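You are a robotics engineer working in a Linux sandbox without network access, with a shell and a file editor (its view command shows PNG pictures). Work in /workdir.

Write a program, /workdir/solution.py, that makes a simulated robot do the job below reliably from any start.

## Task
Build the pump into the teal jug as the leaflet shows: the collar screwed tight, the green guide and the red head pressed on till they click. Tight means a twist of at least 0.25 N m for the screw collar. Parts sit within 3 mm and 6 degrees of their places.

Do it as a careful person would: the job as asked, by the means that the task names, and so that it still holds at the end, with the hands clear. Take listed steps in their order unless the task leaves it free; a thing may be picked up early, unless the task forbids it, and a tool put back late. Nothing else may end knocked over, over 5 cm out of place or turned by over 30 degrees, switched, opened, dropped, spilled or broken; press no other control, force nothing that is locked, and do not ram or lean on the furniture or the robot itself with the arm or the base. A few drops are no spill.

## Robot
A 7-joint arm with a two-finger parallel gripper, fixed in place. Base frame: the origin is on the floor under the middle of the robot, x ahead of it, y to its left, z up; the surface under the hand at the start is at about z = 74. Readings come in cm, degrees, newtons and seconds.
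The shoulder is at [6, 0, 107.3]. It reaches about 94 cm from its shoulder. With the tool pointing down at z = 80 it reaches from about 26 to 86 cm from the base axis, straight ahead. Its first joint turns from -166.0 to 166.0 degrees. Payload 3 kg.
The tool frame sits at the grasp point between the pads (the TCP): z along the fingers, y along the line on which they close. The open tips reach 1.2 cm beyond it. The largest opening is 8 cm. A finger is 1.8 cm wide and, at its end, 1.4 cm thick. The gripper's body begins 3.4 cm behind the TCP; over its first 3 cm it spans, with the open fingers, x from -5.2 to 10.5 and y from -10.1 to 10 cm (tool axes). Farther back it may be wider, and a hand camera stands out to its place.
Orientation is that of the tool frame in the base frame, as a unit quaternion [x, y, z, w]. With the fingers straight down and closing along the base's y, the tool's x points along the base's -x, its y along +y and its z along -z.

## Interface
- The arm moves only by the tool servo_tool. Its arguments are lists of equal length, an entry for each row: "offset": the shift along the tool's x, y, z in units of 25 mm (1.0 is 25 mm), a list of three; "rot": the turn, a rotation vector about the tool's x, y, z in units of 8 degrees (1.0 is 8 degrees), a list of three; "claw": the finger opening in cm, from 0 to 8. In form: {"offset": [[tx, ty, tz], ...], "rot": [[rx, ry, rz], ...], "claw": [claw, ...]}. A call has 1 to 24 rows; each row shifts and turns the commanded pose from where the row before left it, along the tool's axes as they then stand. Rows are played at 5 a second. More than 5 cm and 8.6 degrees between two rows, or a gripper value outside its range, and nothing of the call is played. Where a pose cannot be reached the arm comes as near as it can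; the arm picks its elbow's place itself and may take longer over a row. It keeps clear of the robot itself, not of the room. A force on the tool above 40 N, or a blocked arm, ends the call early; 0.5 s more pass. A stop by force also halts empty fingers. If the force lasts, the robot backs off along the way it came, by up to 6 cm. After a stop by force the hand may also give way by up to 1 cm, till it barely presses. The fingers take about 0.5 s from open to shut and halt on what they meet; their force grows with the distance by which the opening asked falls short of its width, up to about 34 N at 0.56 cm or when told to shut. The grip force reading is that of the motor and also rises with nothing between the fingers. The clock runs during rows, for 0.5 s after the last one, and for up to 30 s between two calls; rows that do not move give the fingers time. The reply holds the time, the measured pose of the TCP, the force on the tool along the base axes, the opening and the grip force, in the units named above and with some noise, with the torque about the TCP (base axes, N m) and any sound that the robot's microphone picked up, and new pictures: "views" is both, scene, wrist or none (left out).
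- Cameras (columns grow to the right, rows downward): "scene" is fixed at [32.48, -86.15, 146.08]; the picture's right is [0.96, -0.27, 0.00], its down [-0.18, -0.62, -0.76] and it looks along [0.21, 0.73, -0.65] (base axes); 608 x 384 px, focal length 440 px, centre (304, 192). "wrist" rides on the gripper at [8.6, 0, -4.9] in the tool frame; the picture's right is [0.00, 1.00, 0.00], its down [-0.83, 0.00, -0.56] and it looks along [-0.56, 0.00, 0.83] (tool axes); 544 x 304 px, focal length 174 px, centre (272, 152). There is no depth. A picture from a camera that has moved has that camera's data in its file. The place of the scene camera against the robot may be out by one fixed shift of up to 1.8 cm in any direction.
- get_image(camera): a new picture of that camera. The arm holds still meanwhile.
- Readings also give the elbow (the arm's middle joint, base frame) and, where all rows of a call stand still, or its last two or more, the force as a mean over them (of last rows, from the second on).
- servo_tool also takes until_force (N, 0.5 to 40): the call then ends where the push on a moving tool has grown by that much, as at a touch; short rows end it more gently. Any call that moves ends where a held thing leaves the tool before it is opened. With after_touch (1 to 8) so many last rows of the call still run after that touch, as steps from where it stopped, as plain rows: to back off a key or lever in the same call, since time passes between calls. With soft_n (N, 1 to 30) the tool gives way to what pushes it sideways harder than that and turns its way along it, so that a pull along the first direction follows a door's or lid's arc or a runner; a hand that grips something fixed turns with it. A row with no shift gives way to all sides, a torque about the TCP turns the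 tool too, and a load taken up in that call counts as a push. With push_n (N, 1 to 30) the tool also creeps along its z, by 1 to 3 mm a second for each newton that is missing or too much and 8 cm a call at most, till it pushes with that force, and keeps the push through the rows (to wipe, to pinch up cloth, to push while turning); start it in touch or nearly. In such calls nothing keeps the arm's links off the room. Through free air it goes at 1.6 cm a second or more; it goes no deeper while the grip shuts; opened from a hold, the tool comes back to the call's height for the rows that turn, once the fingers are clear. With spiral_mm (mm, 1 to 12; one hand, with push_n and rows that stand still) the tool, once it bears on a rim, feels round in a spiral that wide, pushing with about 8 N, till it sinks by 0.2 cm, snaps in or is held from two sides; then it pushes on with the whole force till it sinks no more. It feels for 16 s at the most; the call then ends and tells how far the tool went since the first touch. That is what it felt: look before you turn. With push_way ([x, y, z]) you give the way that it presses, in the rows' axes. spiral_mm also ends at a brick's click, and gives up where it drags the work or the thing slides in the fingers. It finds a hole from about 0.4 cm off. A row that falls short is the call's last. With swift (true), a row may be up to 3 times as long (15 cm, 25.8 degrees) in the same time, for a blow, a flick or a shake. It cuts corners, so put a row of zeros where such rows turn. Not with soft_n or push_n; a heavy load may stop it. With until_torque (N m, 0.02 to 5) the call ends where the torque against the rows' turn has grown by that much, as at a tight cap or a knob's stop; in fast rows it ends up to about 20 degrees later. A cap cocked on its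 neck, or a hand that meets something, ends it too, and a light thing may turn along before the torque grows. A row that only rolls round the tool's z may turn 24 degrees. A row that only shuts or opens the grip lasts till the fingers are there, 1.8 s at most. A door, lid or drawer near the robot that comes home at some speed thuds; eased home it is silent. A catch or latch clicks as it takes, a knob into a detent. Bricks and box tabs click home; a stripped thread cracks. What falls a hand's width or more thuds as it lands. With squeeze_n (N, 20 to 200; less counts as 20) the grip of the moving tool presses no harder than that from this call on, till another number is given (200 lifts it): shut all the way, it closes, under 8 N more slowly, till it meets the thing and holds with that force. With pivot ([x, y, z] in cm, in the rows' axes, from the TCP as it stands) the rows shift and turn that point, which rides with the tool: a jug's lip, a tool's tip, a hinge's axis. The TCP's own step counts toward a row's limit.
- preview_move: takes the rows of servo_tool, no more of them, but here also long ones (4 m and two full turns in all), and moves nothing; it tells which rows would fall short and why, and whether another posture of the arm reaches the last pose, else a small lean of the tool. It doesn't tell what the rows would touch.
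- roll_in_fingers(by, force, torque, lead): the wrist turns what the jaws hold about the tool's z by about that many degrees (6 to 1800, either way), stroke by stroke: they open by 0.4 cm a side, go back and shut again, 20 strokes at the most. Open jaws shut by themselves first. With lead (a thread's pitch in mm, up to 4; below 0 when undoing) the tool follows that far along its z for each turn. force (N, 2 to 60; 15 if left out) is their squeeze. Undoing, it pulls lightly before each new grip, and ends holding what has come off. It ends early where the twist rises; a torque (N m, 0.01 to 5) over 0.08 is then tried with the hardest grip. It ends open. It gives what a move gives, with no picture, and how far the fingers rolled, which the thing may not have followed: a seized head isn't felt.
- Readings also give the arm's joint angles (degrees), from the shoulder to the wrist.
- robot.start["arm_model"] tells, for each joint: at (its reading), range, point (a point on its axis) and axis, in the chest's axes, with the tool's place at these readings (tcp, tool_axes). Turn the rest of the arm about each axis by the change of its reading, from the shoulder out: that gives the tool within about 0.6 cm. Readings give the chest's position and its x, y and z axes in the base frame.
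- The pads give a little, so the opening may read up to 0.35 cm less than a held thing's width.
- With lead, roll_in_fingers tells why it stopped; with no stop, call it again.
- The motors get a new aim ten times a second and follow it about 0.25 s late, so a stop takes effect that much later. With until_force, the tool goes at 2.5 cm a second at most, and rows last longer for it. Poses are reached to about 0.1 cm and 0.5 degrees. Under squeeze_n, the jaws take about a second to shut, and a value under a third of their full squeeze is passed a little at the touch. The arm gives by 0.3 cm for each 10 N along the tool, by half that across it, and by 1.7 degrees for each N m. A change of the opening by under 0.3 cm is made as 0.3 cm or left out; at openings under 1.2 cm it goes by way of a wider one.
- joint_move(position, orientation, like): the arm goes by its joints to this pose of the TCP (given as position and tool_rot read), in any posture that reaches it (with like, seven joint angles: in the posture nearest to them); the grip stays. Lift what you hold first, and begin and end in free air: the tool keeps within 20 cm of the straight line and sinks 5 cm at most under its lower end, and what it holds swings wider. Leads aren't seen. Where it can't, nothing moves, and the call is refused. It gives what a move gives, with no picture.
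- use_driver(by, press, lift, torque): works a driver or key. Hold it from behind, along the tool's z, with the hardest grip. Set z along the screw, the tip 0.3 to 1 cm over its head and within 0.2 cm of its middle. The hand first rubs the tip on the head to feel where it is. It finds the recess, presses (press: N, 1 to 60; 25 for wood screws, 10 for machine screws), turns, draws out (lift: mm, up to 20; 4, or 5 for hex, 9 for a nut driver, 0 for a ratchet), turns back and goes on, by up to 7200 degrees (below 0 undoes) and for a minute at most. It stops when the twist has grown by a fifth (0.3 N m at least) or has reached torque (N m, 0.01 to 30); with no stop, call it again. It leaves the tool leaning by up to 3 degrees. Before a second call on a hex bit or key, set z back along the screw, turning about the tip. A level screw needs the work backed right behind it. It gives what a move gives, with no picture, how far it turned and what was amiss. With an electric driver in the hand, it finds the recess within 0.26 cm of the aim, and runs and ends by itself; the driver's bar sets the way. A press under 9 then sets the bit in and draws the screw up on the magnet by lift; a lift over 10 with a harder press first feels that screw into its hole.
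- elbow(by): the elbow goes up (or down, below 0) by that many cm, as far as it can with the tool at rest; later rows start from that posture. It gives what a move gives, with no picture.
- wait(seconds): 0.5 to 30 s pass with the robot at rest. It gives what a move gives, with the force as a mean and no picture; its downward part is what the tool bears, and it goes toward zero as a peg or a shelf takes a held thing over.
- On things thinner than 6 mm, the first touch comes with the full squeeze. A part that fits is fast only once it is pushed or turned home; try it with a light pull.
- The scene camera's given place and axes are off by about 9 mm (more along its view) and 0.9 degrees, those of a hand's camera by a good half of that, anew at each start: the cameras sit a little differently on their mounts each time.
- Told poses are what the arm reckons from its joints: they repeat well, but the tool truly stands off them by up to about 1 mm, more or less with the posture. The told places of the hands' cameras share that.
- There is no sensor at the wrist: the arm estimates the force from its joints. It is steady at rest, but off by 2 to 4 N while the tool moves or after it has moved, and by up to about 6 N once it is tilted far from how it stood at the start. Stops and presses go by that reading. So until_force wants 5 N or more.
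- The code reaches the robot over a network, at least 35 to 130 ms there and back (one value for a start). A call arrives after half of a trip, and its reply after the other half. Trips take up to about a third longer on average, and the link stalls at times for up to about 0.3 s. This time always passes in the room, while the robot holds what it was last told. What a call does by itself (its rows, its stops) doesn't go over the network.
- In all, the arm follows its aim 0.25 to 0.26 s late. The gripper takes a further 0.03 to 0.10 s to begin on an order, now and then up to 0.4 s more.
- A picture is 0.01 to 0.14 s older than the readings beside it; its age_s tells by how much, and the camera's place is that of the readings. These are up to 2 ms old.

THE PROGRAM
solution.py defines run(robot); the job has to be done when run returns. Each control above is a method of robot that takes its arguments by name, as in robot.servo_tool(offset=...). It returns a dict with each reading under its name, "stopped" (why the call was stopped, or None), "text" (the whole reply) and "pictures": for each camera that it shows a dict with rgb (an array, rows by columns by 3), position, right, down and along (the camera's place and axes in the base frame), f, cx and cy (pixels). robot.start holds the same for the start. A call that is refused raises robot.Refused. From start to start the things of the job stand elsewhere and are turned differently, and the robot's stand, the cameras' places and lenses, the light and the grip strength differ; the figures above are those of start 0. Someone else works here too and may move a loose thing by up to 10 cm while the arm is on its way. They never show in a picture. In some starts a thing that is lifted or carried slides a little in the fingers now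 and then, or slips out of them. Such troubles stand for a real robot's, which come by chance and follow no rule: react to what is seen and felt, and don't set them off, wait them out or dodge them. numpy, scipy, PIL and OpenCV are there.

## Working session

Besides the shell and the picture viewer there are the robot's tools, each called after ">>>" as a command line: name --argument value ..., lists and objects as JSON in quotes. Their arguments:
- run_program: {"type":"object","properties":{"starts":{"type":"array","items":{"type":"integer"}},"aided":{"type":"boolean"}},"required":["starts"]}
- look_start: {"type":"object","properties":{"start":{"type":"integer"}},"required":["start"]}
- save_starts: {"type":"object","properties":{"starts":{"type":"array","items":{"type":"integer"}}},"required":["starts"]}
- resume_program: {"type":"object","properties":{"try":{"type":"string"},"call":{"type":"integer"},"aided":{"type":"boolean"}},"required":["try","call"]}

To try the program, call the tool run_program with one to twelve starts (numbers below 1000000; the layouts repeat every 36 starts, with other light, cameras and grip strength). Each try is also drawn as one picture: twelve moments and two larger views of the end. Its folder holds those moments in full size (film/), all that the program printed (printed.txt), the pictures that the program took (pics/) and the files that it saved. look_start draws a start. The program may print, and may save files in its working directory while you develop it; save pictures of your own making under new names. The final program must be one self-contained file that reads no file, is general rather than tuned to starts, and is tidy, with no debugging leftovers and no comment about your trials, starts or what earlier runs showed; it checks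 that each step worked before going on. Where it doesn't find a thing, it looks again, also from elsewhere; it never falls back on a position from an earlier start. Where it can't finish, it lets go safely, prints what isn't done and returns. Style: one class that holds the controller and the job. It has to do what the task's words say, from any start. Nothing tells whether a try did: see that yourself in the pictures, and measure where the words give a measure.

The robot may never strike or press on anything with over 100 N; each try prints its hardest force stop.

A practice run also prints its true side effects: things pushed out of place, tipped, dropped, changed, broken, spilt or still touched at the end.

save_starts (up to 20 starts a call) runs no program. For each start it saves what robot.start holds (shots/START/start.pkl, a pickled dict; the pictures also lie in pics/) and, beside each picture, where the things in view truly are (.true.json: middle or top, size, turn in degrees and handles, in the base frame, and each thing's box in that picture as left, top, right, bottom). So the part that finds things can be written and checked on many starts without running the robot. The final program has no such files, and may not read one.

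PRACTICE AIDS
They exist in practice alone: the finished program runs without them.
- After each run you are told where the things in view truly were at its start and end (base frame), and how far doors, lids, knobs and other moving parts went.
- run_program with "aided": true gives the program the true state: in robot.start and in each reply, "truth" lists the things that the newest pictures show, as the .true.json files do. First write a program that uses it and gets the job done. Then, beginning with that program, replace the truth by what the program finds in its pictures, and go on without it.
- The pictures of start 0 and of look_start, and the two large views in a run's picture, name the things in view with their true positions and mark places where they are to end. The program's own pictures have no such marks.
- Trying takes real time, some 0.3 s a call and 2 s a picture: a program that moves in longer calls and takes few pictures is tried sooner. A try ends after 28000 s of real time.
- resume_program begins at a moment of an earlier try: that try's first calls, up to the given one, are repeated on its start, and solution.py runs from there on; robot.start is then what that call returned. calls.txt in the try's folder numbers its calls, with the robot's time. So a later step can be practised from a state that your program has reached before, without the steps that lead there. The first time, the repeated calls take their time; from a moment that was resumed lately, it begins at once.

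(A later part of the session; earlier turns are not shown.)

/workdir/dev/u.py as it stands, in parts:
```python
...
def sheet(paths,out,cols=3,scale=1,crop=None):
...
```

```bash
cd /workdir; cat src/b_parts.py src/c_arm.py src/d_survey0.py
```

```text
def tube(inner, outer, low, high):
    return [(inner, low), (outer, low), (outer, high), (inner, high)]


# Half sections (radius, height) of the round parts as they sit in the pump, counter-clockwise.
SECTIONS = {
    "neck": [(1.6, 10.0), (1.85, 10.0), (1.85, NECK_TOP), (1.6, NECK_TOP)],
    "seal": [(1.38, 0), (1.5, 0), (1.52, 1.2), (1.85, 1.2), (1.85, 1.5), (1.38, 1.5)],
    "barrel": [(0, 0), (0.41, 0), (0.41, 4.9), (1.275, 5.9), (1.275, 11.45), (1.86, 11.45), (1.86, 11.75),
               (1.275, 11.75), (1.275, 13.2), (1.1, 13.2), (1.1, 6.2), (0, 6.2)],
    "ball": [(0.65 * np.sin(a), 0.65 - 0.65 * np.cos(a)) for a in np.linspace(0, np.pi, 13)],
    "spring": tube(0.7, 0.92, 0, 4.0),
    "piston": [(0, 0), (1.0, 0), (1.0, 0.95), (0.5, 0.95), (0.5, 6.9), (0.42, 7.0), (0, 7.0)],
    "collar": [(2.0, 0), (2.35, 0), (2.35, 2.0), (1.33, 2.0), (1.33, 1.7), (2.0, 1.7)],
    "guide": [(0.53, 0), (1.05, 0), (1.05, 0.8), (1.6, 0.8), (1.6, 1.7), (0.53, 1.7)],
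    "ring": tube(0.65, 1.05, 0, 1.2),
    "head": [(0, 0), (1.4, 0), (1.4, 0.8), (1.8, 2.0), (1.2, 2.3), (0, 2.4)],
}
SECTIONS = {name: np.array(section, float) for name, section in SECTIONS.items()}
SPOUT = np.array([(x, 0, 1.75, 0.38) for x in np.arange(1.5, 5.4, 0.38)] + [(5.55, 0, 1.4, 0.38), (5.7, 0, 1.1, 0.38)])


def distance_table(section):
    """Signed distance from a half section, 40 cells to the cm, from 4 cm under it."""
    solid = np.zeros((860, 260), np.uint8)
    cv2.fillPoly(solid, [np.round((section + [0, 4]) * 40).astype(np.int32)], 1)
    return (cv2.distanceTransform(1 - solid, cv2.DIST_L2, 0) - cv2.distanceTransform(solid, cv2.DIST_L2, 0)) / 40


DISTANCES = {name: distance_table(section) for name, section in SECTIONS.items()}


def part_distance(name, pose, points):
    """Signed distance of points from a part (true up to 4 cm)."""
    p = (points - pose[0]) @ pose[1]
    distance = sample(DISTANCES[name], np.stack([np.hypot(p[..., 0], p[..., 1]), p[..., 2] + 4], -1) * 40)
    if name == "head":
        for ball in SPOUT:
            distance = np.minimum(distance, np.linalg.norm(p - ball[:3], axis=-1) - ball[3])
    return distance


def part_balls(name, pose):
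    """Balls that roughly fill a part."""
    radii, heights = SECTIONS[name].T
    balls = [(0, 0, z, radii[np.abs(heights - z) < 1.1].max(initial=0.4)) for z in np.arange(0.5, heights.max(), 1.0)]
    balls = np.vstack([balls, SPOUT]) if name == "head" else np.array(balls)
    return np.column_stack([balls[:, :3] @ pose[1].T + pose[0], balls[:, 3]])


class PumpBuilder:
    """Controller and job."""

    def __init__(self, robot):
        self.robot = robot
        self.model = {key: np.array(value, float) for key, value in robot.start["arm_model"].items()}
        self.chest = np.array(robot.start["chest position"])
        self.shoulder = self.chest + self.model["point"][0]
        self.read(robot.start)
        self.aim = self.pose
        self.claw = 8.0
        self.mount = np.zeros(6)
        self.bench = None
        self.parts = {}
        self.stack = []
        self.held = None

    # ---------------------------------------------------------------- arm model

    def chain(self, joints):
        """Tool positions, tool axes, joint points and joint axes for rows of joint angles."""
        m = self.model
        axes, shift = np.tile(EYE, (len(joints), 1, 1)), np.tile(self.chest, (len(joints), 1))
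        points, directions = [], []
        for i in range(7):
            points.append(axes @ m["point"][i] + shift)
            directions.append(axes @ m["axis"][i])
            axes = axes @ turn(unit(m["axis"][i]), joints[:, i] - m["at"][i])
            shift = points[-1] - axes @ m["point"][i]
        return axes @ m["tcp"] + shift, axes @ m["tool_axes"].T, np.stack(points, 1), np.stack(directions, 1)

    def solve(self, positions, axes, seeds=None):
        """Elbow-up joint angles for tool poses, and which of the poses they reach."""
        low, high = self.model["range"].T + [[6], [-6]]
        low[3] = 33
        if seeds is None:
            bearing = heading_of(positions - self.shoulder)
            lean = np.degrees(np.arcsin((axes[:, :, 2] * turn(UP, bearing)[:, :, 0]).sum(1).clip(-1, 1)))
            seeds = np.tile([0.0, 35, 0, 95, 0, 50, 0], (len(positions), 1))
            seeds[:, 0], seeds[:, 5] = bearing, 50 - lean
            seeds[:, 6] = wrap(bearing + 135 - heading_of(axes[:, :, 1])) - 45
        joints = np.clip(seeds, low, high)
        for step in range(30):
            at, now, points, directions = self.chain(joints)
            error = np.hstack([(positions - at) / 30, np.radians(turn_between(now, axes))])
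            jacobian = np.concatenate([np.cross(directions, at[:, None] - points) / 30, directions], 2)
            free = ((joints > low) & (joints < high)) | (step % 5 == 0)
            jacobian *= free[..., None]
            ease = -np.radians(joints) * [0, 0, 0.3, 0, 0.1, 0, 0] * free * (step < 22)
            error -= np.einsum("nj,njk->nk", ease, jacobian)
            normal = np.swapaxes(jacobian, 1, 2) @ jacobian + 1e-3 * np.eye(6)
            change = ease + (jacobian @ np.linalg.solve(normal, error[..., None]))[..., 0]
            change *= np.minimum(1, 0.4 / (np.abs(change).max(1, keepdims=True) + 1e-9))
            joints = np.clip(joints + np.degrees(change), low, high)
        at, now = self.chain(joints)[:2]
        missed = np.linalg.norm(at - positions, axis=1) + np.linalg.norm(turn_between(now, axes), axis=1) / 4
        return joints, (missed < 0.08) & (np.abs(joints[:, 2]) < 50) & (np.abs(joints[:, 4]) < 100)

    # ---------------------------------------------------------------- free space

    def to_bench(self, points):
        return (points - self.bench[0]) @ self.bench[1]

    def from_bench(self, points):
        return np.asarray(points, float) @ self.bench[1].T + self.bench[0]

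    def fixture_distance(self, points):
        """Distance of points from the jug with its pump, the holders, the leaflet and the wall."""
        p = self.to_bench(points)
        x, y, z = np.moveaxis(p, -1, 0)
        boxes = [box_distance(p - [(x0 + x1) / 2, (y0 + y1) / 2, 0], [(x1 - x0) / 2, (y1 - y0) / 2, top])
                 for x0, x1, y0, y1, top in PLATES + BLOCKS]
        jug = box_distance(p, np.array([JUG_HALF, JUG_HALF, JUG_SHOULDER]) - JUG_CORNER) - JUG_CORNER
        tiers = [box_distance(np.stack([np.hypot(x, y), z], -1), tier) for tier in [(2.0, NECK_TOP)] + self.stack]
        slope = unit(np.array([LEAFLET_TOP[1], LEAFLET_TOP[0] - LEAFLET_FOOT]))
        leaflet = np.max([(LEAFLET_FOOT - x) * slope[0] + z * slope[1], z - LEAFLET_TOP[1],
                          LEAFLET_SIDES[0] - y, y - LEAFLET_SIDES[1]], 0)
        return np.min(boxes + tiers + [jug, leaflet, WALL_X - x], 0)

    def distance(self, points, skip=None):
        """Distance of points from the fixtures and from the loose parts."""
        nearest = self.fixture_distance(points)
        for name, pose in self.parts.items():
            if name != skip:
                nearest = np.minimum(nearest, part_distance(name, pose, points))
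        return nearest

    def clearance(self, balls, positions, axes, skip=None):
        """Least gap between balls that ride on the tool and all but the table, for each pose."""
        centres = positions[:, None] + balls[:, :3] @ np.swapaxes(axes, 1, 2)
        return (self.distance(centres, skip) - balls[:, 3]).min(1)

    def height(self, balls, positions, axes):
        """Least height over the table of balls that ride on the tool, for each pose."""
        return (axes[:, 2] @ balls[:, :3].T - balls[:, 3]).min(1) + positions[:, 2] - self.bench[0][2]

    def arm_clearance(self, joints):
        """Least gap between the forearm or wrist and the things on the table."""
        points, directions = self.chain(joints)[2:]
        elbow, wrist, across = points[:, 3], points[:, 5], directions[:, 5]
        centres = [wrist + (elbow - wrist) * t for t in (0, 0.5, 0.75, 1)]
        centres += [wrist + (elbow - wrist) * t + across * side for t in (0, 0.25) for side in (-7, 7)]
        centres = np.stack(centres, 1)
        gaps = np.minimum(self.distance(centres), centres[..., 2] - TABLE_Z)
        return (gaps - [6.2, 6.5, 6.5, 7, 6, 6, 5, 5]).min(1)

    def tool_balls(self):
        """The hand as it is now, with what it holds."""
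        balls = [HAND, finger_balls(self.opening)]
        if self.held:
            balls.append(part_balls(self.held.name, self.held.pose))
        return np.vstack(balls)

    def first_reachable(self, positions, axes, costs):
        """Index and joint angles of the cheapest pose that the arm can take without touching anything."""
        order = np.argsort(costs)[:np.isfinite(costs).sum()]
        for start in range(0, len(order), 120):
            batch = order[start:start + 120]
            joints, reached = self.solve(positions[batch], axes[batch])
            good = np.flatnonzero(reached & (self.arm_clearance(joints) > 0.5))
            if len(good):
                return batch[good[0]], joints[good[0]]
        return None, None

    # ---------------------------------------------------------------- motion

    def read(self, reply):
        self.reply = reply
        self.pose = (np.array(reply["position"], float), Rotation.from_quat(reply["tool_rot"]).as_matrix())
        self.joints = np.array(reply["joint angles"], float)
        self.opening = reply["opening"]
        return reply

    def move(self, position=None, axes=None, claw=None, step=3.5, rest=0, **options):
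        """Straight move of the tool in rows of `step`; tells whether it ran to its end."""
        position = self.aim[0] if position is None else np.array(position, float)
        axes = self.aim[1] if axes is None else axes
        self.claw = self.claw if claw is None else float(np.clip(claw, 0, 8))
        shift, spin = position - self.aim[0], turn_between(self.aim[1], axes)
        count = int(max(1, np.ceil(np.linalg.norm(shift) / step), np.ceil(np.linalg.norm(spin) / 8)))
        frames = turn(spin, np.arange(count) / count) @ self.aim[1]
        offsets = (shift / count / 2.5 @ frames).tolist() + [[0, 0, 0]] * rest
        turns = (spin / count / 8 @ frames).tolist() + [[0, 0, 0]] * rest
        for first in range(0, len(offsets), 24):
            rows = slice(first, first + 24)
            self.read(self.robot.servo_tool(offset=offsets[rows], rot=turns[rows], views="none",
                                            claw=[self.claw] * len(offsets[rows]), **options))
            if self.reply["stopped"]:
                break
        arrived = not self.reply["stopped"] and np.linalg.norm(self.pose[0] - position) < 0.35
        self.aim = (position, axes) if arrived else self.pose
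        return arrived

    def swing(self, goal):
        """Joint move to the given angles, split up where the arm refuses it in one."""
        for pieces in (1, 3, 8):
            try:
                for joints in np.linspace(self.joints, goal, pieces + 1)[1:]:
                    position, axes = (value[0] for value in self.chain(joints[None])[:2])
                    self.read(self.robot.joint_move(position=position.tolist(), like=joints.tolist(),
                                                    orientation=Rotation.from_matrix(axes).as_quat().tolist()))
                    self.aim = self.pose
                return
            except self.robot.Refused:
                continue
        raise RuntimeError("the arm refuses to move")

    def way_is_free(self, start, goal):
        """Whether the joint move between two postures keeps well away from everything."""
        joints = np.linspace(start, goal, int(np.abs(goal - start).max() / 3) + 6)
        positions, axes = self.chain(joints)[:2]
        balls = self.tool_balls()
        gaps = np.min([self.clearance(balls, positions, axes), self.height(balls, positions, axes),
                       self.arm_clearance(joints) + 1], 0)
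        return gaps.min() > 2.0

    def above(self, pose, z, seed):
        """Position and posture at height z over a pose, drawn in where the reach requires it."""
        inward = unit((self.shoulder - pose[0]) * [1, 1, 0])
        positions = np.append(pose[0][:2], max(z, pose[0][2])) + np.outer([0, 1, 2, 4, 7, -2, -4, -7], inward)
        count = len(positions)
        joints, reached = self.solve(positions, np.tile(pose[1], (count, 1, 1)), np.tile(seed, (count, 1)))
        return positions[reached.argmax()], joints[reached.argmax()]

    def travel(self, pose, joints):
        """Brings the tool to a pose: straight up, over everything by the joints, and straight down."""
        for z in (0, 84, 90, 96, 102, 108, 114):
            (leave, start), (_, goal) = self.above(self.pose, z, self.joints), self.above(pose, z, joints)
            if self.way_is_free(start, goal):
                break
        if np.linalg.norm(leave - self.pose[0]) > 0.2:
            self.move(leave)
        self.swing(goal)
        if np.linalg.norm(pose[0] - self.pose[0]) > 0.2:
            return self.move(*pose)
        return True

    # ---------------------------------------------------------------- cameras

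    def picture(self, data):
        """A picture with the camera's told place and the tool's pose."""
        axes = np.stack([data["right"], data["down"], data["along"]], 1)
        return SimpleNamespace(rgb=np.asarray(data["rgb"], np.float32), position=np.array(data["position"], float),
                               axes=Rotation.from_matrix(axes).as_matrix(), f=data["f"],
                               centre=np.array([data["cx"], data["cy"]]) - 0.5, tool=self.pose, opening=self.opening)

    def snap(self, camera="wrist"):
        reply = self.robot.get_image(camera=camera)
        if "position" in reply:
            self.read(reply)
        return self.picture(reply["pictures"][camera])

    def view(self, target, distance, heading, slant=0.0):
        """Takes a picture of a point from about that distance, heading and slant; None if there is no way to."""
        options = grid(heading + np.arange(-165, 181, 15), np.arange(-20, 56, 8), [distance, distance + 5])
        axes = tool_axes(options[:, 0], options[:, 1] - 26)
        rays = axes @ unit(np.array([-0.44, 0, 0.9]))
        positions = target - rays * options[:, 2:] - axes @ CAMERA_IN_TOOL
        balls = self.tool_balls()
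        gaps = np.minimum(self.clearance(balls, positions, axes), self.height(balls, positions, axes))
        sight = target - rays[:, None] * np.arange(1.5, distance, 1.0)[:, None]
        free = (gaps > 2.2) & (self.fixture_distance(sight).min(1) > 0.3)
        costs = np.abs(options[:, 0] - heading) / 2 + np.abs(options[:, 1] - slant) + 4 * (options[:, 2] - distance)
        index, joints = self.first_reachable(positions, axes, np.where(free, costs, np.inf))
        if index is None:
            return None
        self.travel((positions[index], axes[index]), joints)
        self.move(rest=1)
        return self.snap()
```

```bash
cd /workdir; cat dev/u.py dev/tr.py dev/bench.py dev/geo.py dev/g1.py dev/rec.py dev/sh.py
```

```text
import json,pickle,numpy as np
from PIL import Image
def load(s): return pickle.load(open(f'/workdir/shots/{s}/start.pkl','rb'))
def truth(s):
    T={}
    for c in('scene','wrist'):
        for t in json.load(open(f'/workdir/shots/{s}/pics/000_{c}.true.json'))['things']: T[t['name']]=t
    return T
def ray(p,u,v):
    d=np.array(p['along'])+np.array(p['right'])*(u-p['cx'])/p['f']+np.array(p['down'])*(v-p['cy'])/p['f']
    return np.array(p['position']),d/np.linalg.norm(d)
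def onz(p,u,v,z):
    o,d=ray(p,u,v); return o+d*(z-o[2])/d[2]
def proj(p,X):
    d=np.asarray(X,float)-np.array(p['position']); z=d@np.array(p['along'])
    return np.stack([p['cx']+p['f']*(d@np.array(p['right']))/z,p['cy']+p['f']*(d@np.array(p['down']))/z],-1)
def pic(path):
    p=json.load(open(path.replace('.png','.json'))); p['rgb']=np.array(Image.open(path).convert('RGB')); return p
def sheet(paths,out,cols=3,scale=1,crop=None):
    ims=[Image.open(p).convert('RGB') if isinstance(p,str) else Image.fromarray(p) for p in paths]
    if crop: ims=[m.crop(crop) for m in ims]
    ims=[m.resize((int(m.width*scale),int(m.height*scale)),Image.BICUBIC) for m in ims]
    w=max(m.width for m in ims);h=max(m.height for m in ims)
    W=Image.new('RGB',(w*cols,h*((len(ims)+cols-1)//cols)))
    for i,m in enumerate(ims): W.paste(m,(w*(i%cols),h*(i//cols)))
    W.save(out)
import pickle,glob,numpy as np
def survey(s):
    f=sorted(glob.glob(f'/workdir/runs/0[01][0189]_start{s}/log.pkl'))
    f=[x for x in f if x.split('/')[3][:3] in('008','009','010','011')]
    return pickle.load(open(f[-1],'rb'))
def alltruth(s):
    st,log=survey(s); T={}
    for o in [st]+[l[2] for l in log]:
        if isinstance(o,dict):
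            t=o.get('truth') or []
            for x in (t['things'] if isinstance(t,dict) else t): T[x['name']]=x
    return T
if __name__=='__main__':
    for s in (10,0):
        for n,t in alltruth(s).items(): print(s,n,t['centre'],t['yaw'],t['tilt'],t['size'])
import numpy as np, cv2
from scipy.optimize import minimize
from u import proj, onz
def grid(*axes):
    return np.stack(np.meshgrid(*axes,indexing='ij'),-1).reshape(-1,len(axes))
L=np.linspace
TEAL=grid(L(-4,4,4),L(-4,4,4),[7.5,10])
WOOD=np.vstack([grid([3.6,6,8.4],L(16.2,23,5),[.6]),grid([4.3,7.7],[24.7,29.6],[2,4.5,7.4]),grid([-6.4,6.4],[-7,-4,4,7],[.6]),grid([-4,0,4],[-7.7,7.7],[.6]),grid([-5.8,5.8],[-2,2],[2.5]),grid([-2,2],[-5.8,5.8],[2.5])])
BARE=np.vstack([grid([-8.5,8.5],L(-8,8,5),[0]),grid(L(-7,7,5),[-10,10],[0]),grid([1.5,10.5],L(16,30,5),[0]),grid([4,8],[14,32],[0])])
def maps(rgb):
    a=cv2.GaussianBlur(rgb.astype(np.float32),(0,0),1.0)
    h,w=a.shape[:2]; c=a[h//4:3*h//4,w//4:3*w//4].reshape(-1,3); c=c[np.ptp(c,axis=1)<.3*c.max(1)]
    g=np.median(c/c.mean(1,keepdims=True),0); R,G,B=np.moveaxis(a/g,-1,0)
    teal=np.clip(((np.minimum(G,1.1*B)-R)/(G+15)-.2)/.2,0,1)*(B<1.25*G)
    s=(R-B)/(R+10)
    wood=np.clip((s-.3)/.12,0,1)*np.clip(((G-B)/(R-B+1e-3)-.25)/.15,0,1)
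    return teal.astype(np.float32),wood.astype(np.float32)
def place(P,b):
    c,s=np.cos(b[2]),np.sin(b[2]); return np.stack([b[0]+c*P[:,0]-s*P[:,1],b[1]+s*P[:,0]+c*P[:,1],74+P[:,2]],1)
def samp(m,uv): return cv2.remap(m,uv[None,:,0].astype('f')-.5,uv[None,:,1].astype('f')-.5,cv2.INTER_LINEAR)[0]
def find(p):
    teal,wood=maps(p['rgb'])
    def score(b): return samp(teal,proj(p,place(TEAL,b))).mean()+samp(wood,proj(p,place(WOOD,b))).mean()*2-samp(wood,proj(p,place(BARE,b))).mean()
    n,lab,st,cen=cv2.connectedComponentsWithStats((teal>.5).astype('uint8'))
    best=[]
    for i in np.argsort(-st[1:,4])[:3]+1:
        c=onz(p,*cen[i],81.5)
        C=[(score((c[0]+dx,c[1]+dy,a)),(c[0]+dx,c[1]+dy,a)) for a in np.radians(np.arange(-180,180,5)) for dx in(-1.5,0,1.5) for dy in(-1.5,0,1.5)]
        b=np.array(max(C)[1]); r=minimize(lambda b:-score(b),b,method='Nelder-Mead',options=dict(initial_simplex=b+np.vstack([np.zeros(3),np.diag([1,1,.05])])))
        best.append((-r.fun,r.x))
    best.sort(key=lambda t:-t[0]); return best
if __name__=='__main__':
    from u import *
    import pickle
    out={}
    for s in range(36):
        d=load(s); b=find(d['pictures']['scene']); j=truth(s).get('teal quart jug')
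        print(s,'%.2f %.2f'%(b[0][0],b[1][0]),b[0][1][:2].round(1),np.degrees(b[0][1][2]).round(1),j and (j['centre'],j['yaw']+90))
        out[s]=b[0][1]
    pickle.dump(out,open('bench0.pkl','wb'))
    import collections; A=collections.defaultdict(list)
    for s,b in out.items():
        for n,t in truth(s).items():
            c=np.array(t['centre'][:2])-b[:2]; A[n].append([c@[np.cos(b[2]),np.sin(b[2])],c@[-np.sin(b[2]),np.cos(b[2])]])
    for n,a in A.items(): print(n,np.min(a,0).round(),np.max(a,0).round())
"""dev: joint fit of hand-eye and shapes"""
import numpy as np, cv2, json
from scipy.spatial.transform import Rotation as Rot
from scipy.optimize import least_squares
from scipy.ndimage import map_coordinates, gaussian_filter
from u import *
def inside(prof,r,z):
    c=np.zeros(r.shape,bool); n=len(prof)
    for i in range(n):
        (r0,z0),(r1,z1)=prof[i],prof[(i+1)%n]
        if z0==z1: continue
        c^=((z0>z)!=(z1>z))&(r<r0+(z-z0)*(r1-r0)/(z1-z0))
    return c
def samples(prof,C,n=60,crease=True):
    """(seg,t,phi,kind) kind 0 ring silhouette,1 limb,2 crease"""
    prof=np.asarray(prof,float); m=len(prof); d=np.roll(prof,-1,0)-prof; L=np.linalg.norm(d,axis=1); N=np.stack([d[:,1],-d[:,0]],1)/L[:,None]
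    out=[]; ph=np.linspace(0,2*np.pi,n,endpoint=False); ce=C[0]*np.cos(ph)+C[1]*np.sin(ph)
    for i,(r,z) in enumerate(prof):
        a,b=N[i-1],N[i]
        if r>0 and a[0]*b[1]-a[1]*b[0]>0:
            fa=a[0]*(ce-r)+a[1]*(C[2]-z)>0; fb=b[0]*(ce-r)+b[1]*(C[2]-z)>0
            nn=(a+b)/np.linalg.norm(a+b)
            for p in ph[fa!=fb]: out.append((i,0,p,0,*nn))
            if crease and a@b<0.3:
                for p in ph[fa&fb]: out.append((i,0,p,2,*nn))
        if b[0]>0.2:
            for t in (np.arange(max(1,int(L[i]/0.15)))+.5)/max(1,int(L[i]/0.15)):
                rr,zz=prof[i]+t*d[i]; c=(rr-b[1]*(C[2]-zz)/b[0])/np.hypot(C[0],C[1])
                if abs(c)<1:
                    for sg in(1,-1): out.append((i,t,np.arctan2(C[1],C[0])+sg*np.arccos(c),1,*b))
    S=np.array(out); X,T=points(prof,S)
    Nn=np.stack([S[:,4]*np.cos(S[:,2]),S[:,4]*np.sin(S[:,2]),S[:,5]],1)
    V=C-X; V/=np.linalg.norm(V,axis=1)[:,None]
    Q=(X+0.02*Nn)[:,None]+V[:,None]*np.arange(0.05,8,0.08)[None,:,None]
    hid=inside(prof,np.hypot(Q[...,0],Q[...,1]),Q[...,2]).any(1)
    return S[~hid]
def points(prof,S):
    prof=np.asarray(prof,float); i=S[:,0].astype(int); d=(np.roll(prof,-1,0)-prof)[i]; rz=prof[i]+S[:,1:2]*d; c,s=np.cos(S[:,2]),np.sin(S[:,2])
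    X=np.stack([rz[:,0]*c,rz[:,0]*s,rz[:,1]],1)
    T=np.where((S[:,3]==1)[:,None],np.stack([d[:,0]*c,d[:,0]*s,d[:,1]],1),np.stack([-s,c,0*s],1))
    return X,T/np.linalg.norm(T,axis=1)[:,None]
def cam(p,h):
    R=np.stack([p['right'],p['down'],p['along']],1); 
    return np.array(p['position'])+R@h[:3], R@Rot.from_rotvec(h[3:6],degrees=True).as_matrix()
def pr(p,h,X):
    c,R=cam(p,h); q=(X-c)@R; xy=q[:,:2]/q[:,2:]
    if len(h)>6: xy=xy*(1+h[6]+h[7]*(xy**2).sum(1,keepdims=True))
    return xy*p['f']+[p['cx']-.5,p['cy']-.5]
def search(img,uv,nrm,w):
    t=np.arange(-w-1,w+1.01,0.25); tg=np.stack([-nrm[:,1],nrm[:,0]],1)
    P=uv[:,None]+nrm[:,None]*t[None,:,None]
    pf=0
    for k in(-1,0,1):
        Q=P+k*tg[:,None]; pf=pf+np.stack([map_coordinates(img[...,c],[Q[...,1],Q[...,0]],order=1,mode='nearest') for c in range(3)],-1)/3
    g=np.linalg.norm(pf[:,4:]-pf[:,:-4],axis=2); tt=t[2:-2]
    pk=np.zeros(g.shape,bool); pk[:,1:-1]=(g[:,1:-1]>=g[:,:-2])&(g[:,1:-1]>=g[:,2:])
    k=np.argmax((pk*np.minimum(g,22)*np.exp(-.5*(tt/w)**2*3))[:,2:-2],1)+2
    idx=np.clip(k[:,None]+np.arange(-4,5),0,len(tt)-1); gg=np.take_along_axis(g,idx,1); ww=np.maximum(gg-0.5*gg.max(1,keepdims=True),0)+1e-9
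    return (ww*tt[idx]).sum(1)/ww.sum(1), gg.max(1)
def draw(p,uvs,k=4,pad=12):
    a=np.concatenate(uvs); x0,y0=np.maximum(a.min(0)-pad,0).astype(int); x1,y1=(a.max(0)+pad).astype(int)
    im=(255*(p['rgb'][y0:y1,x0:x1]/255.)**.7).astype('uint8'); k=min(440/im.shape[1],440/im.shape[0])
    im=cv2.resize(im,None,fx=k,fy=k,interpolation=cv2.INTER_CUBIC)
    for uv,col in zip(uvs,((255,0,255),(0,255,0),(0,255,255))):
        for u,v in uv: cv2.circle(im,(int((u-x0+.5)*k),int((v-y0+.5)*k)),1,col,-1)
    return im[::-1,::-1].copy()
from geo import *
import sys
d='../runs/005_start10/'
G=dict(ring_R=1.05,ring_r=.65,ring_h=1.2,col_R=2.35,col_r=1.3,col_h=2.0,seal_R=1.85,seal_r=1.38,seal_s=1.55,seal_h=1.5,seal_f=1.2,pis_R=1.0,pis_r=.5,pis_h=7,pis_f=.9,neck_R=1.9,neck_r=1.63,neck_h=13.4,gd_R=1.6,gd_r=.53,gd_h=1.7,
 b_tube=.42,b_z1=4.9,b_z2=5.9,b_R=1.27,b_z3=11.4,b_z4=11.7,b_F=1.85,b_T=1.27,b_r=1.05,b_h=13.2,b_tilt=84.,b_yaw=3.,b_z=75.3)
T={t['name']:t['centre'] for t in json.load(open('../shots/10/pics/000_wrist.true.json'))['things']}
for n,k in dict(ring='dose ring',col='screw collar',seal='neck seal',pis='pump piston',neck='teal quart jug',gd='stem guide',b='pump barrel').items(): G[n+'_x'],G[n+'_y']=T[k][:2]
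def shape(n,g):
    v=lambda k:g[n+'_'+k]
    R=np.eye(3); t=np.array([v('x'),v('y'),74.])
    if n=='ring': P=[(v('r'),0),(v('R'),0),(v('R'),v('h')),(v('r'),v('h'))]
    if n=='col': P=[(2.0,0),(v('R'),0),(v('R'),v('h')),(v('r'),v('h')),(v('r'),v('h')-.3),(2.0,v('h')-.3)]
    if n=='seal': P=[(v('r'),0),(v('s'),0),(v('s'),v('f')),(v('R'),v('f')),(v('R'),v('h')),(v('r'),v('h'))]
    if n=='pis': P=[(0,0),(v('R'),0),(v('R'),v('f')),(v('r'),v('f')),(v('r'),v('h')),(0,v('h'))]
    if n=='neck': P=[(v('r'),8),(5,8),(5,11.5),(v('R'),11.5),(v('R'),v('h')),(v('r'),v('h'))]
    if n=='gd': P=[(v('r'),0),(1.05,0),(1.05,.8),(v('R'),.8),(v('R'),v('h')),(v('r'),v('h'))]
    if n=='b':
        P=[(0,0),(v('tube'),0),(v('tube'),v('z1')),(v('R'),v('z2')),(v('R'),v('z3')),(v('F'),v('z3')),(v('F'),v('z4')),(v('T'),v('z4')),(v('T'),v('h')),(v('r'),v('h')),(v('r'),7),(0,7)]
        R=Rot.from_euler('ZY',[v('yaw'),v('tilt')],degrees=True).as_matrix(); t=np.array([v('x'),v('y'),v('z')])-R[:,2]*6.6
    return np.array(P),R,t
obs=[('ring',v) for v in 'ring_a ring_b head_a head_b jug_c'.split()]+[('col',v) for v in 'collar_a collar_b seal_a seal_b'.split()]+[('seal',v) for v in 'seal_a seal_b spring_a jug_a jug_c piston_a barrel_a'.split()]+[('pis',v) for v in 'barrel_a seal_a seal_b jug_c'.split()]+[('neck',v) for v in 'jug_a jug_b jug_c seal_a'.split()]+[('gd',v) for v in 'guide_a jug_b'.split()]+[('b',v) for v in 'barrel_a barrel_b piston_a seal_b'.split()]
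P={v:pic(d+v+'.png') for _,v in obs}
I={v:p['rgb'].astype(float) for v,p in P.items()}
keys=list(G); g0=np.array([G[k] for k in keys])
sig=np.array([0.04 if k[-2:] in('_x','_y') else 1 if k in('b_tilt','b_yaw') else .03 if k.endswith('_h') else .3 for k in keys])
# coarse hand-eye from hand-picked centres
hp=[('ring_a',(55.7,-15,75.2),(313,95)),('ring_b',(55.7,-15,75.2),(304,263)),('head_b',(55.7,-15,75.2),(436,158)),('collar_a',(44.3,7.7,76),(312,113)),('spring_a',(57,26.3,75.5),(447,204)),('jug_a',(61.8,10,87.4),(312,115)),('guide_a',(73,7.9,75.7),(312,263)),('jug_c',(55.7,-15,75.2),(614,230)),('seal_a',(57,26.3,75.5),(314,305))]
f=lambda h:np.concatenate([pr(P[v],h,np.array([X]))[0]-(np.array([543.5,303.5])-np.array(uv)/1.2) for v,X,uv in hp])
r=least_squares(f,np.zeros(6)); print(r.x,np.abs(r.fun).max())
g0=g0+np.array([.15 if k.endswith('_x') else -.12 if k.endswith('_y') else 0 for k in keys]); sig=np.array([.2 if k[-2:] in('_x','_y') else a for k,a in zip(keys,sig)])
x=np.concatenate([[-0.682,0.05,0.288,0.192,-0.209,0.088],[0,0],g0])
for it,w in enumerate((3,3,2,2,2,1.5,1.5)):
    g=dict(zip(keys,x[8:])); h=x[:8]; M=[]; ims=[]
    for n,v in obs:
        prof,R,t=shape(n,g); c,_=cam(P[v],h); S=samples(prof,(c-t)@R)
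        if n=='neck': S=S[(S[:,0]>=4)&(S[:,3]!=1)]
        X,Tn=points(prof,S); uv=pr(P[v],h,X@R.T+t); tg=pr(P[v],h,(X+.01*Tn)@R.T+t)-uv; tg/=np.linalg.norm(tg,axis=1)[:,None]; nr=np.stack([tg[:,1],-tg[:,0]],1)
        ok=(uv[:,0]>4)&(uv[:,0]<540)&(uv[:,1]>4)&(uv[:,1]<300); S,uv,nr=S[ok],uv[ok],nr[ok]
        dd,gs=search(I[v],uv,nr,w); ok=gs>9
        if len(uv)==0: print("empty",n,v,prof.round(2).tolist()); continue
        M.append((n,v,S[ok],(uv+dd[:,None]*nr)[ok],nr[ok])); ims.append(draw(P[v],[uv,M[-1][3]]))
    def f(x):
        g=dict(zip(keys,x[8:])); o=[]
        for n,v,S,e,nr in M:
            prof,R,t=shape(n,g); X,_=points(prof,S); o.append(((pr(P[v],x[:8],X@R.T+t)-e)*nr).sum(1))
        return np.concatenate(o+[(x[8:]-g0)/sig*.3,x[6:8]*(1000 if it<3 or len(sys.argv)<2 else 1)])
    r=least_squares(f,x,loss='cauchy',f_scale=w/5); x=r.x; print(it,np.median(np.abs(r.fun)),np.round(x[:8],3))
print({k:round(float(v),3) for k,v in zip(keys,x[8:])})
sheet([cv2.resize(m,None,fx=.7,fy=.7,interpolation=cv2.INTER_AREA) for m in ims],'m.png',cols=6)
import pickle, time, numpy as np
class Rec:
    """records calls and replies"""
    def __init__(s,robot): s._r=robot; s.start=robot.start; s.Refused=robot.Refused; s.log=[]; s.t0=time.time(); s.n=0
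    def __getattr__(s,name):
        f=getattr(s._r,name)
        def call(**kw):
            s.n+=1
            try: o=f(**kw)
            except s.Refused as e: s.log.append((name,kw,e.args[0] if e.args else '')); print('  REFUSED',name,e); raise
            s.log.append((name,kw,o)); return o
        return call
    def save(s): pickle.dump((dict(s.start),s.log),open('log.pkl','wb')); print('real %.0f s'%(time.time()-s.t0))
import sys,glob
from u import *
d=sorted(glob.glob('/workdir/runs/'+sys.argv[1]+'*'))[-1]
names=sys.argv[2].split(',')
ps=[p for n in names for p in sorted(glob.glob(f'{d}/{n}*.png'))]
print([p.split('/')[-1] for p in ps])
crop=tuple(map(int,sys.argv[3].split(','))) if len(sys.argv)>3 else (152,124,392,304)
ims=[(255*(np.array(Image.open(p).convert('RGB').crop(crop))/255.)**.7).astype('uint8') for p in ps]
sheet(ims,'m.png',cols=int(sys.argv[5]) if len(sys.argv)>5 else 4,scale=float(sys.argv[4]) if len(sys.argv)>4 else 1.6)
```

```bash
cd /workdir; cat dev/exp.py; cat solution.py; cat dev/base.py | head -50; cat dev/col.py; python dev/tr.py; ls runs/009_start0 runs/009_start0/pics
```

```text
from pump import *
from rec import Rec
import pickle
from PIL import Image
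np.set_printoptions(precision=2,suppress=True,linewidth=200)
TZ=73.93; N=np.array([61.934,9.849,TZ])
P=dict(ring=(55.844,-15.157),collar=(44.467,7.632),seal=(57.119,26.197),piston=(49.703,21.415),guide=(73.098,7.711),ball=(46.55,2.88),spring=(63.55,32.98),head=(61.88,-4.58))
def setup(robot):
    r=Rec(robot); st=pickle.load(open('/workdir/shots/10/start.pkl','rb')); st.update(robot.start); r.start=st
    b=PumpBuilder(r); b.bench=(N,EYE); b.claw=min(8,b.opening)
    for n,p in P.items(): b.parts[n]=(np.array([*p,TZ]),turn(UP,-173 if n=='head' else 0))
    R=turn(UP,3.03)@turn(EYE[1],83.8); b.parts['barrel']=(np.array([43.175,31.258,75.264])-6.6*R[:,2],R)
    return r,b
def say(b,tag):
    o=b.reply; t=o['text']; extra=[l for l in t.split('\n') if not any(l.startswith(k) for k in('t:','position','tool_rot','wrist_force','moment','opening','grip_force','joint ang','elbow','chest','truth','joints allow','mean force'))]
    print('%3d'%b.robot.n,tag,b.pose[0]-N,'F',np.array(o['wrist_force']),'M',np.array(o['moment']),'op',o['opening'],o['grip_force'],' | '.join(extra)[:330])
def shot(b,name):
    p=b.snap(); Image.fromarray(p.rgb.astype('uint8')).save(name+'.png'); pickle.dump(p,open(name+'.pkl','wb')); return p
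def go(b,pos,axes):
    j,ok=b.solve(np.array([pos]),axes[None]); assert ok[0],('unreachable',pos); assert b.arm_clearance(j)[0]>1; b.travel((np.array(pos),axes),j[0])
def best_heading(b,name,z,op,pref=0):
    hs=np.arange(-90,181,10.); ax=tool_axes(hs,0*hs); pos=np.tile(b.parts[name][0]+z*UP,(len(hs),1))
    g=b.clearance(np.vstack([HAND,finger_balls(op)]),pos,ax,skip=name); k=np.argmax(np.minimum(g,1.5)-abs(hs-pref)/500); print(name,'heading',hs[k],'gap %.2f'%g[k]); return hs[k]
def pick(b,name,z,w,sq=20,h=None):
    op=w+1.4; h=best_heading(b,name,z,op) if h is None else h; pos=b.parts[name][0]+z*UP; b.move(claw=op,rest=1)
    go(b,pos+4*UP,tool_axes(h)); shot(b,name+'_0'); b.move(pos,step=1.5,rest=1); b.move(claw=0,squeeze_n=sq,rest=4); say(b,name+' gripped'); b.parts.pop(name)
    b.held=SimpleNamespace(name=name,pose=(np.array([0,0,z]),np.diag([-1.,1,-1]))); shot(b,name+'_1'); b.move(pos+5*UP,step=2); say(b,'lifted'); assert b.opening>.5,'lost'; return h
def press(b,n,rows=10,**k):
    b.read(b.robot.servo_tool(offset=[[0,0,0]]*rows,rot=[[0,0,0]]*rows,claw=[b.claw]*rows,push_n=n,views='none',**k)); b.aim=b.pose; say(b,'press %g'%n)
def over(b,z,h): go(b,N+z*UP,tool_axes(h)); b.move(N+z*UP,tool_axes(h),rest=1); assert b.opening>.5,'lost'
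def tr(b,only=None):
    for t in b.robot.log[-1][2].get('truth',[]):
        if np.hypot(t['centre'][0]-61.8,t['centre'][1]-10)<3 and (not only or any(o in t['name'] for o in only.split())): print('     ',t['name'],t['centre'],t['tilt'],t['yaw'],t['foot_top_z'])
def probe(b,zs,h,lim=15):
    for z in zs:
        b.move(N+z*UP,tool_axes(h),rest=3); print('%.1f'%z,b.pose[0]-N,b.reply.get('mean force',b.reply['wrist_force']),b.reply['moment'],b.reply.get('heard',''))
        if b.reply.get('mean force',b.reply['wrist_force'])[2]>lim: return False
    return True
def roll(b,**k):
    b.read(b.robot.roll_in_fingers(**k)); b.aim=b.pose; say(b,'roll %s'%k); print('    heading %.1f'%wrap(heading_of(b.pose[1][:,1])-90),[x for x in b.reply if x not in('text','t','position','tool_rot','wrist_force','moment','opening','grip_force','joint angles','elbow')])
def orbit(b,h0,h1,pitch,z,contact,dz=0,step=6,**k):
    n=int(np.ceil(abs(h1-h0)/step)); A=tool_axes(h0,pitch); up=UP@A
    b.read(b.robot.servo_tool(offset=[(up*dz/n/2.5).tolist()]*n,rot=[(up*(h1-h0)/n/8).tolist()]*n,claw=[b.claw]*n,pivot=list(map(float,contact)),views='none',**k)); b.aim=b.pose
    h=wrap(heading_of(b.pose[1][:,1])-90); c=b.pose[0]+b.pose[1]@contact-N; say(b,'orbit to %.0f %s'%(h,c)); return h
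def stage(b,name,z,w,to):
    O=grid(np.arange(-180,180,10),np.arange(-45,30,7.5),[-8,0,8]); ax=tool_axes(*O.T); pos=b.parts[name][0]+z*UP-ax@[0,0,.5]; op=w+1.2
    balls=np.vstack([HAND,finger_balls(op)]); g=b.clearance(balls,pos,ax,skip=name); hh=b.height(balls,pos,ax); j,ok=b.solve(pos,ax); ag=b.arm_clearance(j)
    good=ok&(g>.3)&(hh>.05)&(ag>1.5); assert good.any(); k=np.argmin(np.where(good,abs(O[:,1]),1e9)); print('stage',good.sum(),O[k],g[k],hh[k],ag[k])
    b.move(claw=op); b.travel((pos[k]+3*UP,ax[k]),j[k]); b.move(pos[k],step=1.5,rest=1); b.move(claw=0,squeeze_n=20,rest=4); say(b,'gripped'); p=b.parts.pop(name)
    b.held=SimpleNamespace(name=name,pose=((p[0]-pos[k])@ax[k],ax[k].T@p[1])); b.move(pos[k]+5*UP); q=np.array([*to,TZ]); go(b,pos[k]-p[0]+q+2*UP,ax[k]); b.move(pos[k]-p[0]+q+.03*UP,step=1,rest=1); b.move(claw=op,rest=3); b.held=None; b.parts[name]=(q,p[1]); b.move(b.aim[0]+4*UP)
import sys
sys.path.insert(0,'/workdir/dev')
from exp import *
def run(robot):
    r,b=setup(robot); b.stack=[(2.4,14.4),(6,21)]; b.claw=0; b.parts={}
    b.move(b.pose[0]+.6*UP,rest=2); say(b,'ease'); b.move(claw=5.5,rest=3); b.move(b.aim[0]+6*UP); shot(b,'e0'); tr(b)
    for k,h in enumerate((0,90)):
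        A=tool_axes(h,20); go(b,N+[0,0,26]-A@[-3,0,4]*[1,1,0],A); shot(b,'e%d'%(k+1))
    tr(b,'head')
import numpy as np, json
from scipy.spatial.transform import Rotation as Rot
from PIL import Image
def unit(v): v=np.asarray(v,float); return v/np.linalg.norm(v)
def frame(z,x):
    z=unit(z); x=np.asarray(x,float); x=unit(x-z*(x@z)); return np.stack([x,np.cross(z,x),z],1)
def down(yaw=0,lean=0):
    """yaw: heading (deg) of -x_tool; lean: fingers point forward by that much"""
    return (Rot.from_euler('z',yaw,degrees=True)*Rot.from_euler('y',-lean,degrees=True)).as_matrix()@np.diag([-1.,1,-1])
CAM=np.array([8.6,0,-4.9])
class B:
    def __init__(s,robot):
        s.r=robot; s.take(robot.start); s.claw=robot.start['opening']; s.n=0
    def take(s,o):
        s.o=o; s.p=np.array(o['position'],float); s.R=Rot.from_quat(o['tool_rot']).as_matrix(); return o
    def rows(s,p0,R0,p1,R1,step=4.0,ang=8.0):
        rv=Rot.from_matrix(R0.T@R1).as_rotvec(degrees=True)
        n=int(max(1,np.ceil(np.linalg.norm(p1-p0)/step),np.ceil(np.linalg.norm(rv)/ang)))
        off=[];rot=[];R=R0
        for i in range(n):
            off.append((R.T@(p1-p0)/n/2.5).tolist()); rot.append((rv/n/8).tolist())
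            R=R@Rot.from_rotvec(rv/n,degrees=True).as_matrix()
        return off,rot
    def go(s,p=None,R=None,claw=None,step=4.0,ang=8.0,hold=0,**kw):
        p=s.p if p is None else np.asarray(p,float); R=s.R if R is None else R
        if claw is not None: s.claw=claw
        off,rot=s.rows(s.p,s.R,p,R,step,ang)
        off+=[[0,0,0]]*hold; rot+=[[0,0,0]]*hold
        for i in range(0,len(off),24):
            o=s.take(s.r.servo_tool(offset=off[i:i+24],rot=rot[i:i+24],claw=[s.claw]*len(off[i:i+24]),views='none',**kw))
            if o['stopped']: print('STOP',o['stopped']); break
        return o
    def snap(s,name=None,cam='wrist'):
        o=s.r.get_image(camera=cam); p=o['pictures'][cam]
        if name:
            Image.fromarray(p['rgb']).save(name+'.png')
            d={k:(np.asarray(v).tolist()) for k,v in p.items() if k!='rgb'}
            d['tcp']=s.p.tolist(); d['R']=s.R.tolist()
            if 'truth' in o: d['truth']=o['truth']
            json.dump(d,open(name+'.json','w'))
        return p
from u import *
from tr import *
import cv2,collections
S=collections.defaultdict(list)
for s in range(35):
    st,log=survey(s); T=alltruth(s); j=T['teal quart jug']; h=np.radians(j['yaw']+90); Rb=np.array([[np.cos(h),-np.sin(h),0],[np.sin(h),np.cos(h),0],[0,0,1]]); o0=np.array([*j['centre'][:2],74])
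    for n,k,o in log:
        if n!='get_image' or 'wrist' not in o['pictures']: continue
        p=o['pictures']['wrist']; a=cv2.GaussianBlur(np.asarray(p['rgb'],np.float32),(0,0),.8)+4
        G=np.array([(x,y,0) for x in np.arange(-28,16,2.) for y in np.arange(-40,44,2.)]); G=G[(np.hypot(G[:,0],G[:,1])>14)]@Rb.T+o0
        uv=proj(p,G).round().astype(int); m=(uv[:,0]>0)&(uv[:,0]<544)&(uv[:,1]>0)&(uv[:,1]<215)&((G-p['position'])@p['along']>0); tab=np.median(a[uv[m,1],uv[m,0]],0)
        L=np.log(a/tab); F=np.stack([L[...,0]-L[...,1],L[...,2]-L[...,1],L[...,1]],-1)
        S['table'].append(F[uv[m,1],uv[m,0]][::20])
        for name,P in(('wood',[(6,21,.6),(0,-7.5,.6),(6,24.6,7.8)]),('teal',[(3.5,0,11.3),(-3.5,0,11.3)]),('paper',[])):
            for q in P:
                u,v=proj(p,Rb@q+o0).round().astype(int)
                if 0<u<544 and 0<v<215: S[name].append(F[v,u][None])
        for t in o['truth']:
            q=proj(p,np.array(t['centre'])+max(t['size'])/2.3*np.array([[1,0,0],[-1,0,0],[0,1,0],[0,-1,0]])); x0,y0=q.min(0).astype(int)-3; x1,y1=q.max(0).astype(int)+3
            if 'jug' in t['name'] or 'leaf' in t['name'] or y1>215 or x0<3 or y0<3 or x1>540: continue
            c=Rb.T@(np.array(t['centre'])-o0)
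            if np.hypot(*c[:2])<16 or np.hypot(c[0]-6,c[1]-23)<13: continue
            f=F[y0:y1,x0:x1].reshape(-1,3); d=np.linalg.norm(f*[2,2,1],axis=1); S[t['name']].append(f[d>np.percentile(d,88)][::5])
np.set_printoptions(precision=2,suppress=True)
im=np.full((700,1500,3),255,np.uint8); cols=dict(table=(128,128,128),wood=(170,130,60),teal=(0,150,150),seal=(255,120,0),barrel=(255,0,255),ball=(0,255,255),spring=(120,200,255),piston=(0,0,255),ring=(220,220,0),collar=(0,0,0),guide=(0,200,0),head=(220,0,0))
for n,f in S.items():
    f=np.vstack(f); print(n,len(f),np.percentile(f,[10,50,90],axis=0).T.tolist().__class__ and np.percentile(f,[10,50,90],axis=0).T.ravel())
    for q in f[np.random.permutation(len(f))[:900]]:
        cv2.circle(im,(int(300+q[0]*250),int(250-q[1]*250)),1,cols[n.split()[-1]],-1)
        if np.abs(q[:2]).max()<.25: cv2.circle(im,(int(1100+(q[0]-q[1])*900),int(250-q[2]*250)),1,cols[n.split()[-1]],-1)
Image.fromarray(im).save('m.png')
10 neck seal [57.0, 26.3, 74.7] 136.0 0 [3.7, 3.7, 1.5]
10 pump barrel [42.9, 31.4, 75.3] 90.0 84 [3.7, 3.7, 13.2]
10 valve ball [46.4, 3.0, 74.6] 7.0 0 [1.3, 1.3, 1.3]
10 pump spring [63.4, 33.1, 76.0] 124.0 0 [1.9, 1.8, 4.0]
10 pump piston [49.5, 21.6, 77.5] 104.0 0 [2.0, 2.0, 7.0]
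10 dose ring [55.7, -15.0, 74.6] -119.0 0 [2.1, 2.1, 1.2]
10 screw collar [44.3, 7.7, 75.0] 167.0 0 [4.8, 4.8, 2.0]
10 stem guide [73.0, 7.9, 74.8] -101.0 0 [3.2, 3.2, 1.7]
10 pump head [59.7, -4.7, 75.2] -173.0 0 [7.7, 3.6, 2.4]
10 teal quart jug [61.8, 10.0, 81.0] -90.0 0 [10.0, 10.0, 12.8]
10 pump leaflet [88.3, 11.9, 87.3] -90.0 0 [42.0, 19.3, 26.5]
0 neck seal [77.4, 14.5, 74.7] -98.0 0 [3.7, 3.7, 1.5]
0 pump barrel [74.7, -7.3, 75.3] 6.0 84 [3.7, 3.7, 13.2]
0 pump spring [51.9, 17.1, 76.0] 109.0 0 [1.9, 1.8, 4.0]
0 pump piston [58.1, 8.1, 77.5] 4.0 0 [2.0, 2.0, 7.0]
0 dose ring [69.7, -31.4, 74.6] 82.0 0 [2.1, 2.1, 1.2]
0 screw collar [45.7, -19.1, 75.0] -36.0 0 [4.8, 4.8, 2.0]
0 stem guide [57.0, -27.8, 74.8] 65.0 0 [3.2, 3.2, 1.7]
0 pump head [59.9, -47.5, 75.2] 131.0 0 [7.7, 3.6, 2.4]
0 teal quart jug [61.8, -15.0, 81.0] -90.0 0 [10.0, 10.0, 12.8]
0 pump leaflet [93.3, -10.3, 87.3] -86.0 0 [42.0, 19.3, 26.5]
0 valve ball [63.2, 17.3, 74.6] 98.0 0 [1.3, 1.3, 1.3]
runs/009_start0:
calls.txt
film
film.png
log.pkl
pics
printed.txt
solution.py

runs/009_start0/pics:
000_scene.json
000_scene.png
000_wrist.json
000_wrist.png
003_wrist.json
003_wrist.png
007_wrist.json
007_wrist.png
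010_wrist.json
010_wrist.png
014_wrist.json
014_wrist.png
018_wrist.json
018_wrist.png
021_wrist.json
021_wrist.png
025_wrist.json
025_wrist.png
028_wrist.json
028_wrist.png
032_wrist.json
032_wrist.png
033_scene.json
033_scene.png
```

View /workdir/start0/pics/000_scene.png

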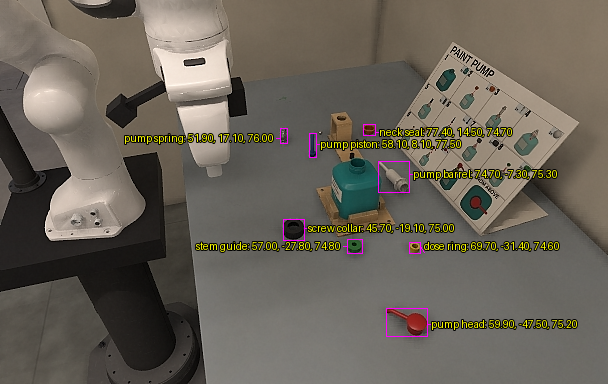

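```bash
cd /workdir; cat runs/009_start0/solution.py | tail -40; cat runs/009_start0/calls.txt | cut -c1-150 | head -40; cd dev; python - <<'E'
from u import *
import glob
sheet(sorted(glob.glob('../runs/009_start0/pics/*_wrist.png'))[1:],'m.png',cols=3,scale=1)
E
```

```text
import sys
sys.path.insert(0,'/workdir/dev')
from pump import *
from rec import Rec
import bench
np.set_printoptions(precision=2,suppress=True)
def run(robot):
    r=Rec(robot); b=PumpBuilder(r)
    try:
        x=bench.find(robot.start['pictures']['scene'])[0][1]; h=np.degrees(x[2])
        b.bench=(np.array([x[0],x[1],74.]),turn(UP,h))
        p=b.view(b.from_bench([-5,8,12]),24,h+0,20)
        d=r.log[-1][2]['pictures']['wrist']; s,x=bench.find(d)[0]; h=np.degrees(x[2]); print(s,x,list(r.log[-1][2]))
        b.bench=(np.array([x[0],x[1],74.]),turn(UP,h))
        for (u,v),hd in (((-16,-25),0),((-14,0),0),((-16,28),0),((0,36),90),((12,20),180),((12,0),180),((6,-24),180),((0,-12),90)):
            p=b.view(b.from_bench([u,v,1]),25,h+hd,5)
            print((u,v),hd,b.to_bench(b.pose[0]),'%.0f'%wrap(heading_of(b.pose[1][:,1])-90-h),'%.0f'%np.degrees(np.arccos(-b.pose[1][2,2])),b.joints,b.reply['t'])
        b.snap('scene')
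    finally: r.save()
1 3.1 s joint_move
2 4.8 s servo_tool
3 4.9 s get_image
4 6.9 s joint_move
5 7.9 s servo_tool
6 8.0 s get_image
7 10.2 s joint_move
8 11.9 s servo_tool
9 11.9 s get_image
10 14.3 s joint_move
11 16.2 s servo_tool
12 16.2 s get_image
13 18.5 s joint_move
14 19.5 s servo_tool
15 19.5 s get_image
16 23.2 s joint_move
17 24.2 s servo_tool
18 24.2 s get_image
19 26.0 s joint_move
20 27.0 s servo_tool
21 27.0 s get_image
22 29.7 s joint_move
23 30.6 s servo_tool
24 30.6 s get_image
25 34.3 s joint_move
26 35.3 s servo_tool
27 35.3 s get_image
28 35.4 s get_image
```

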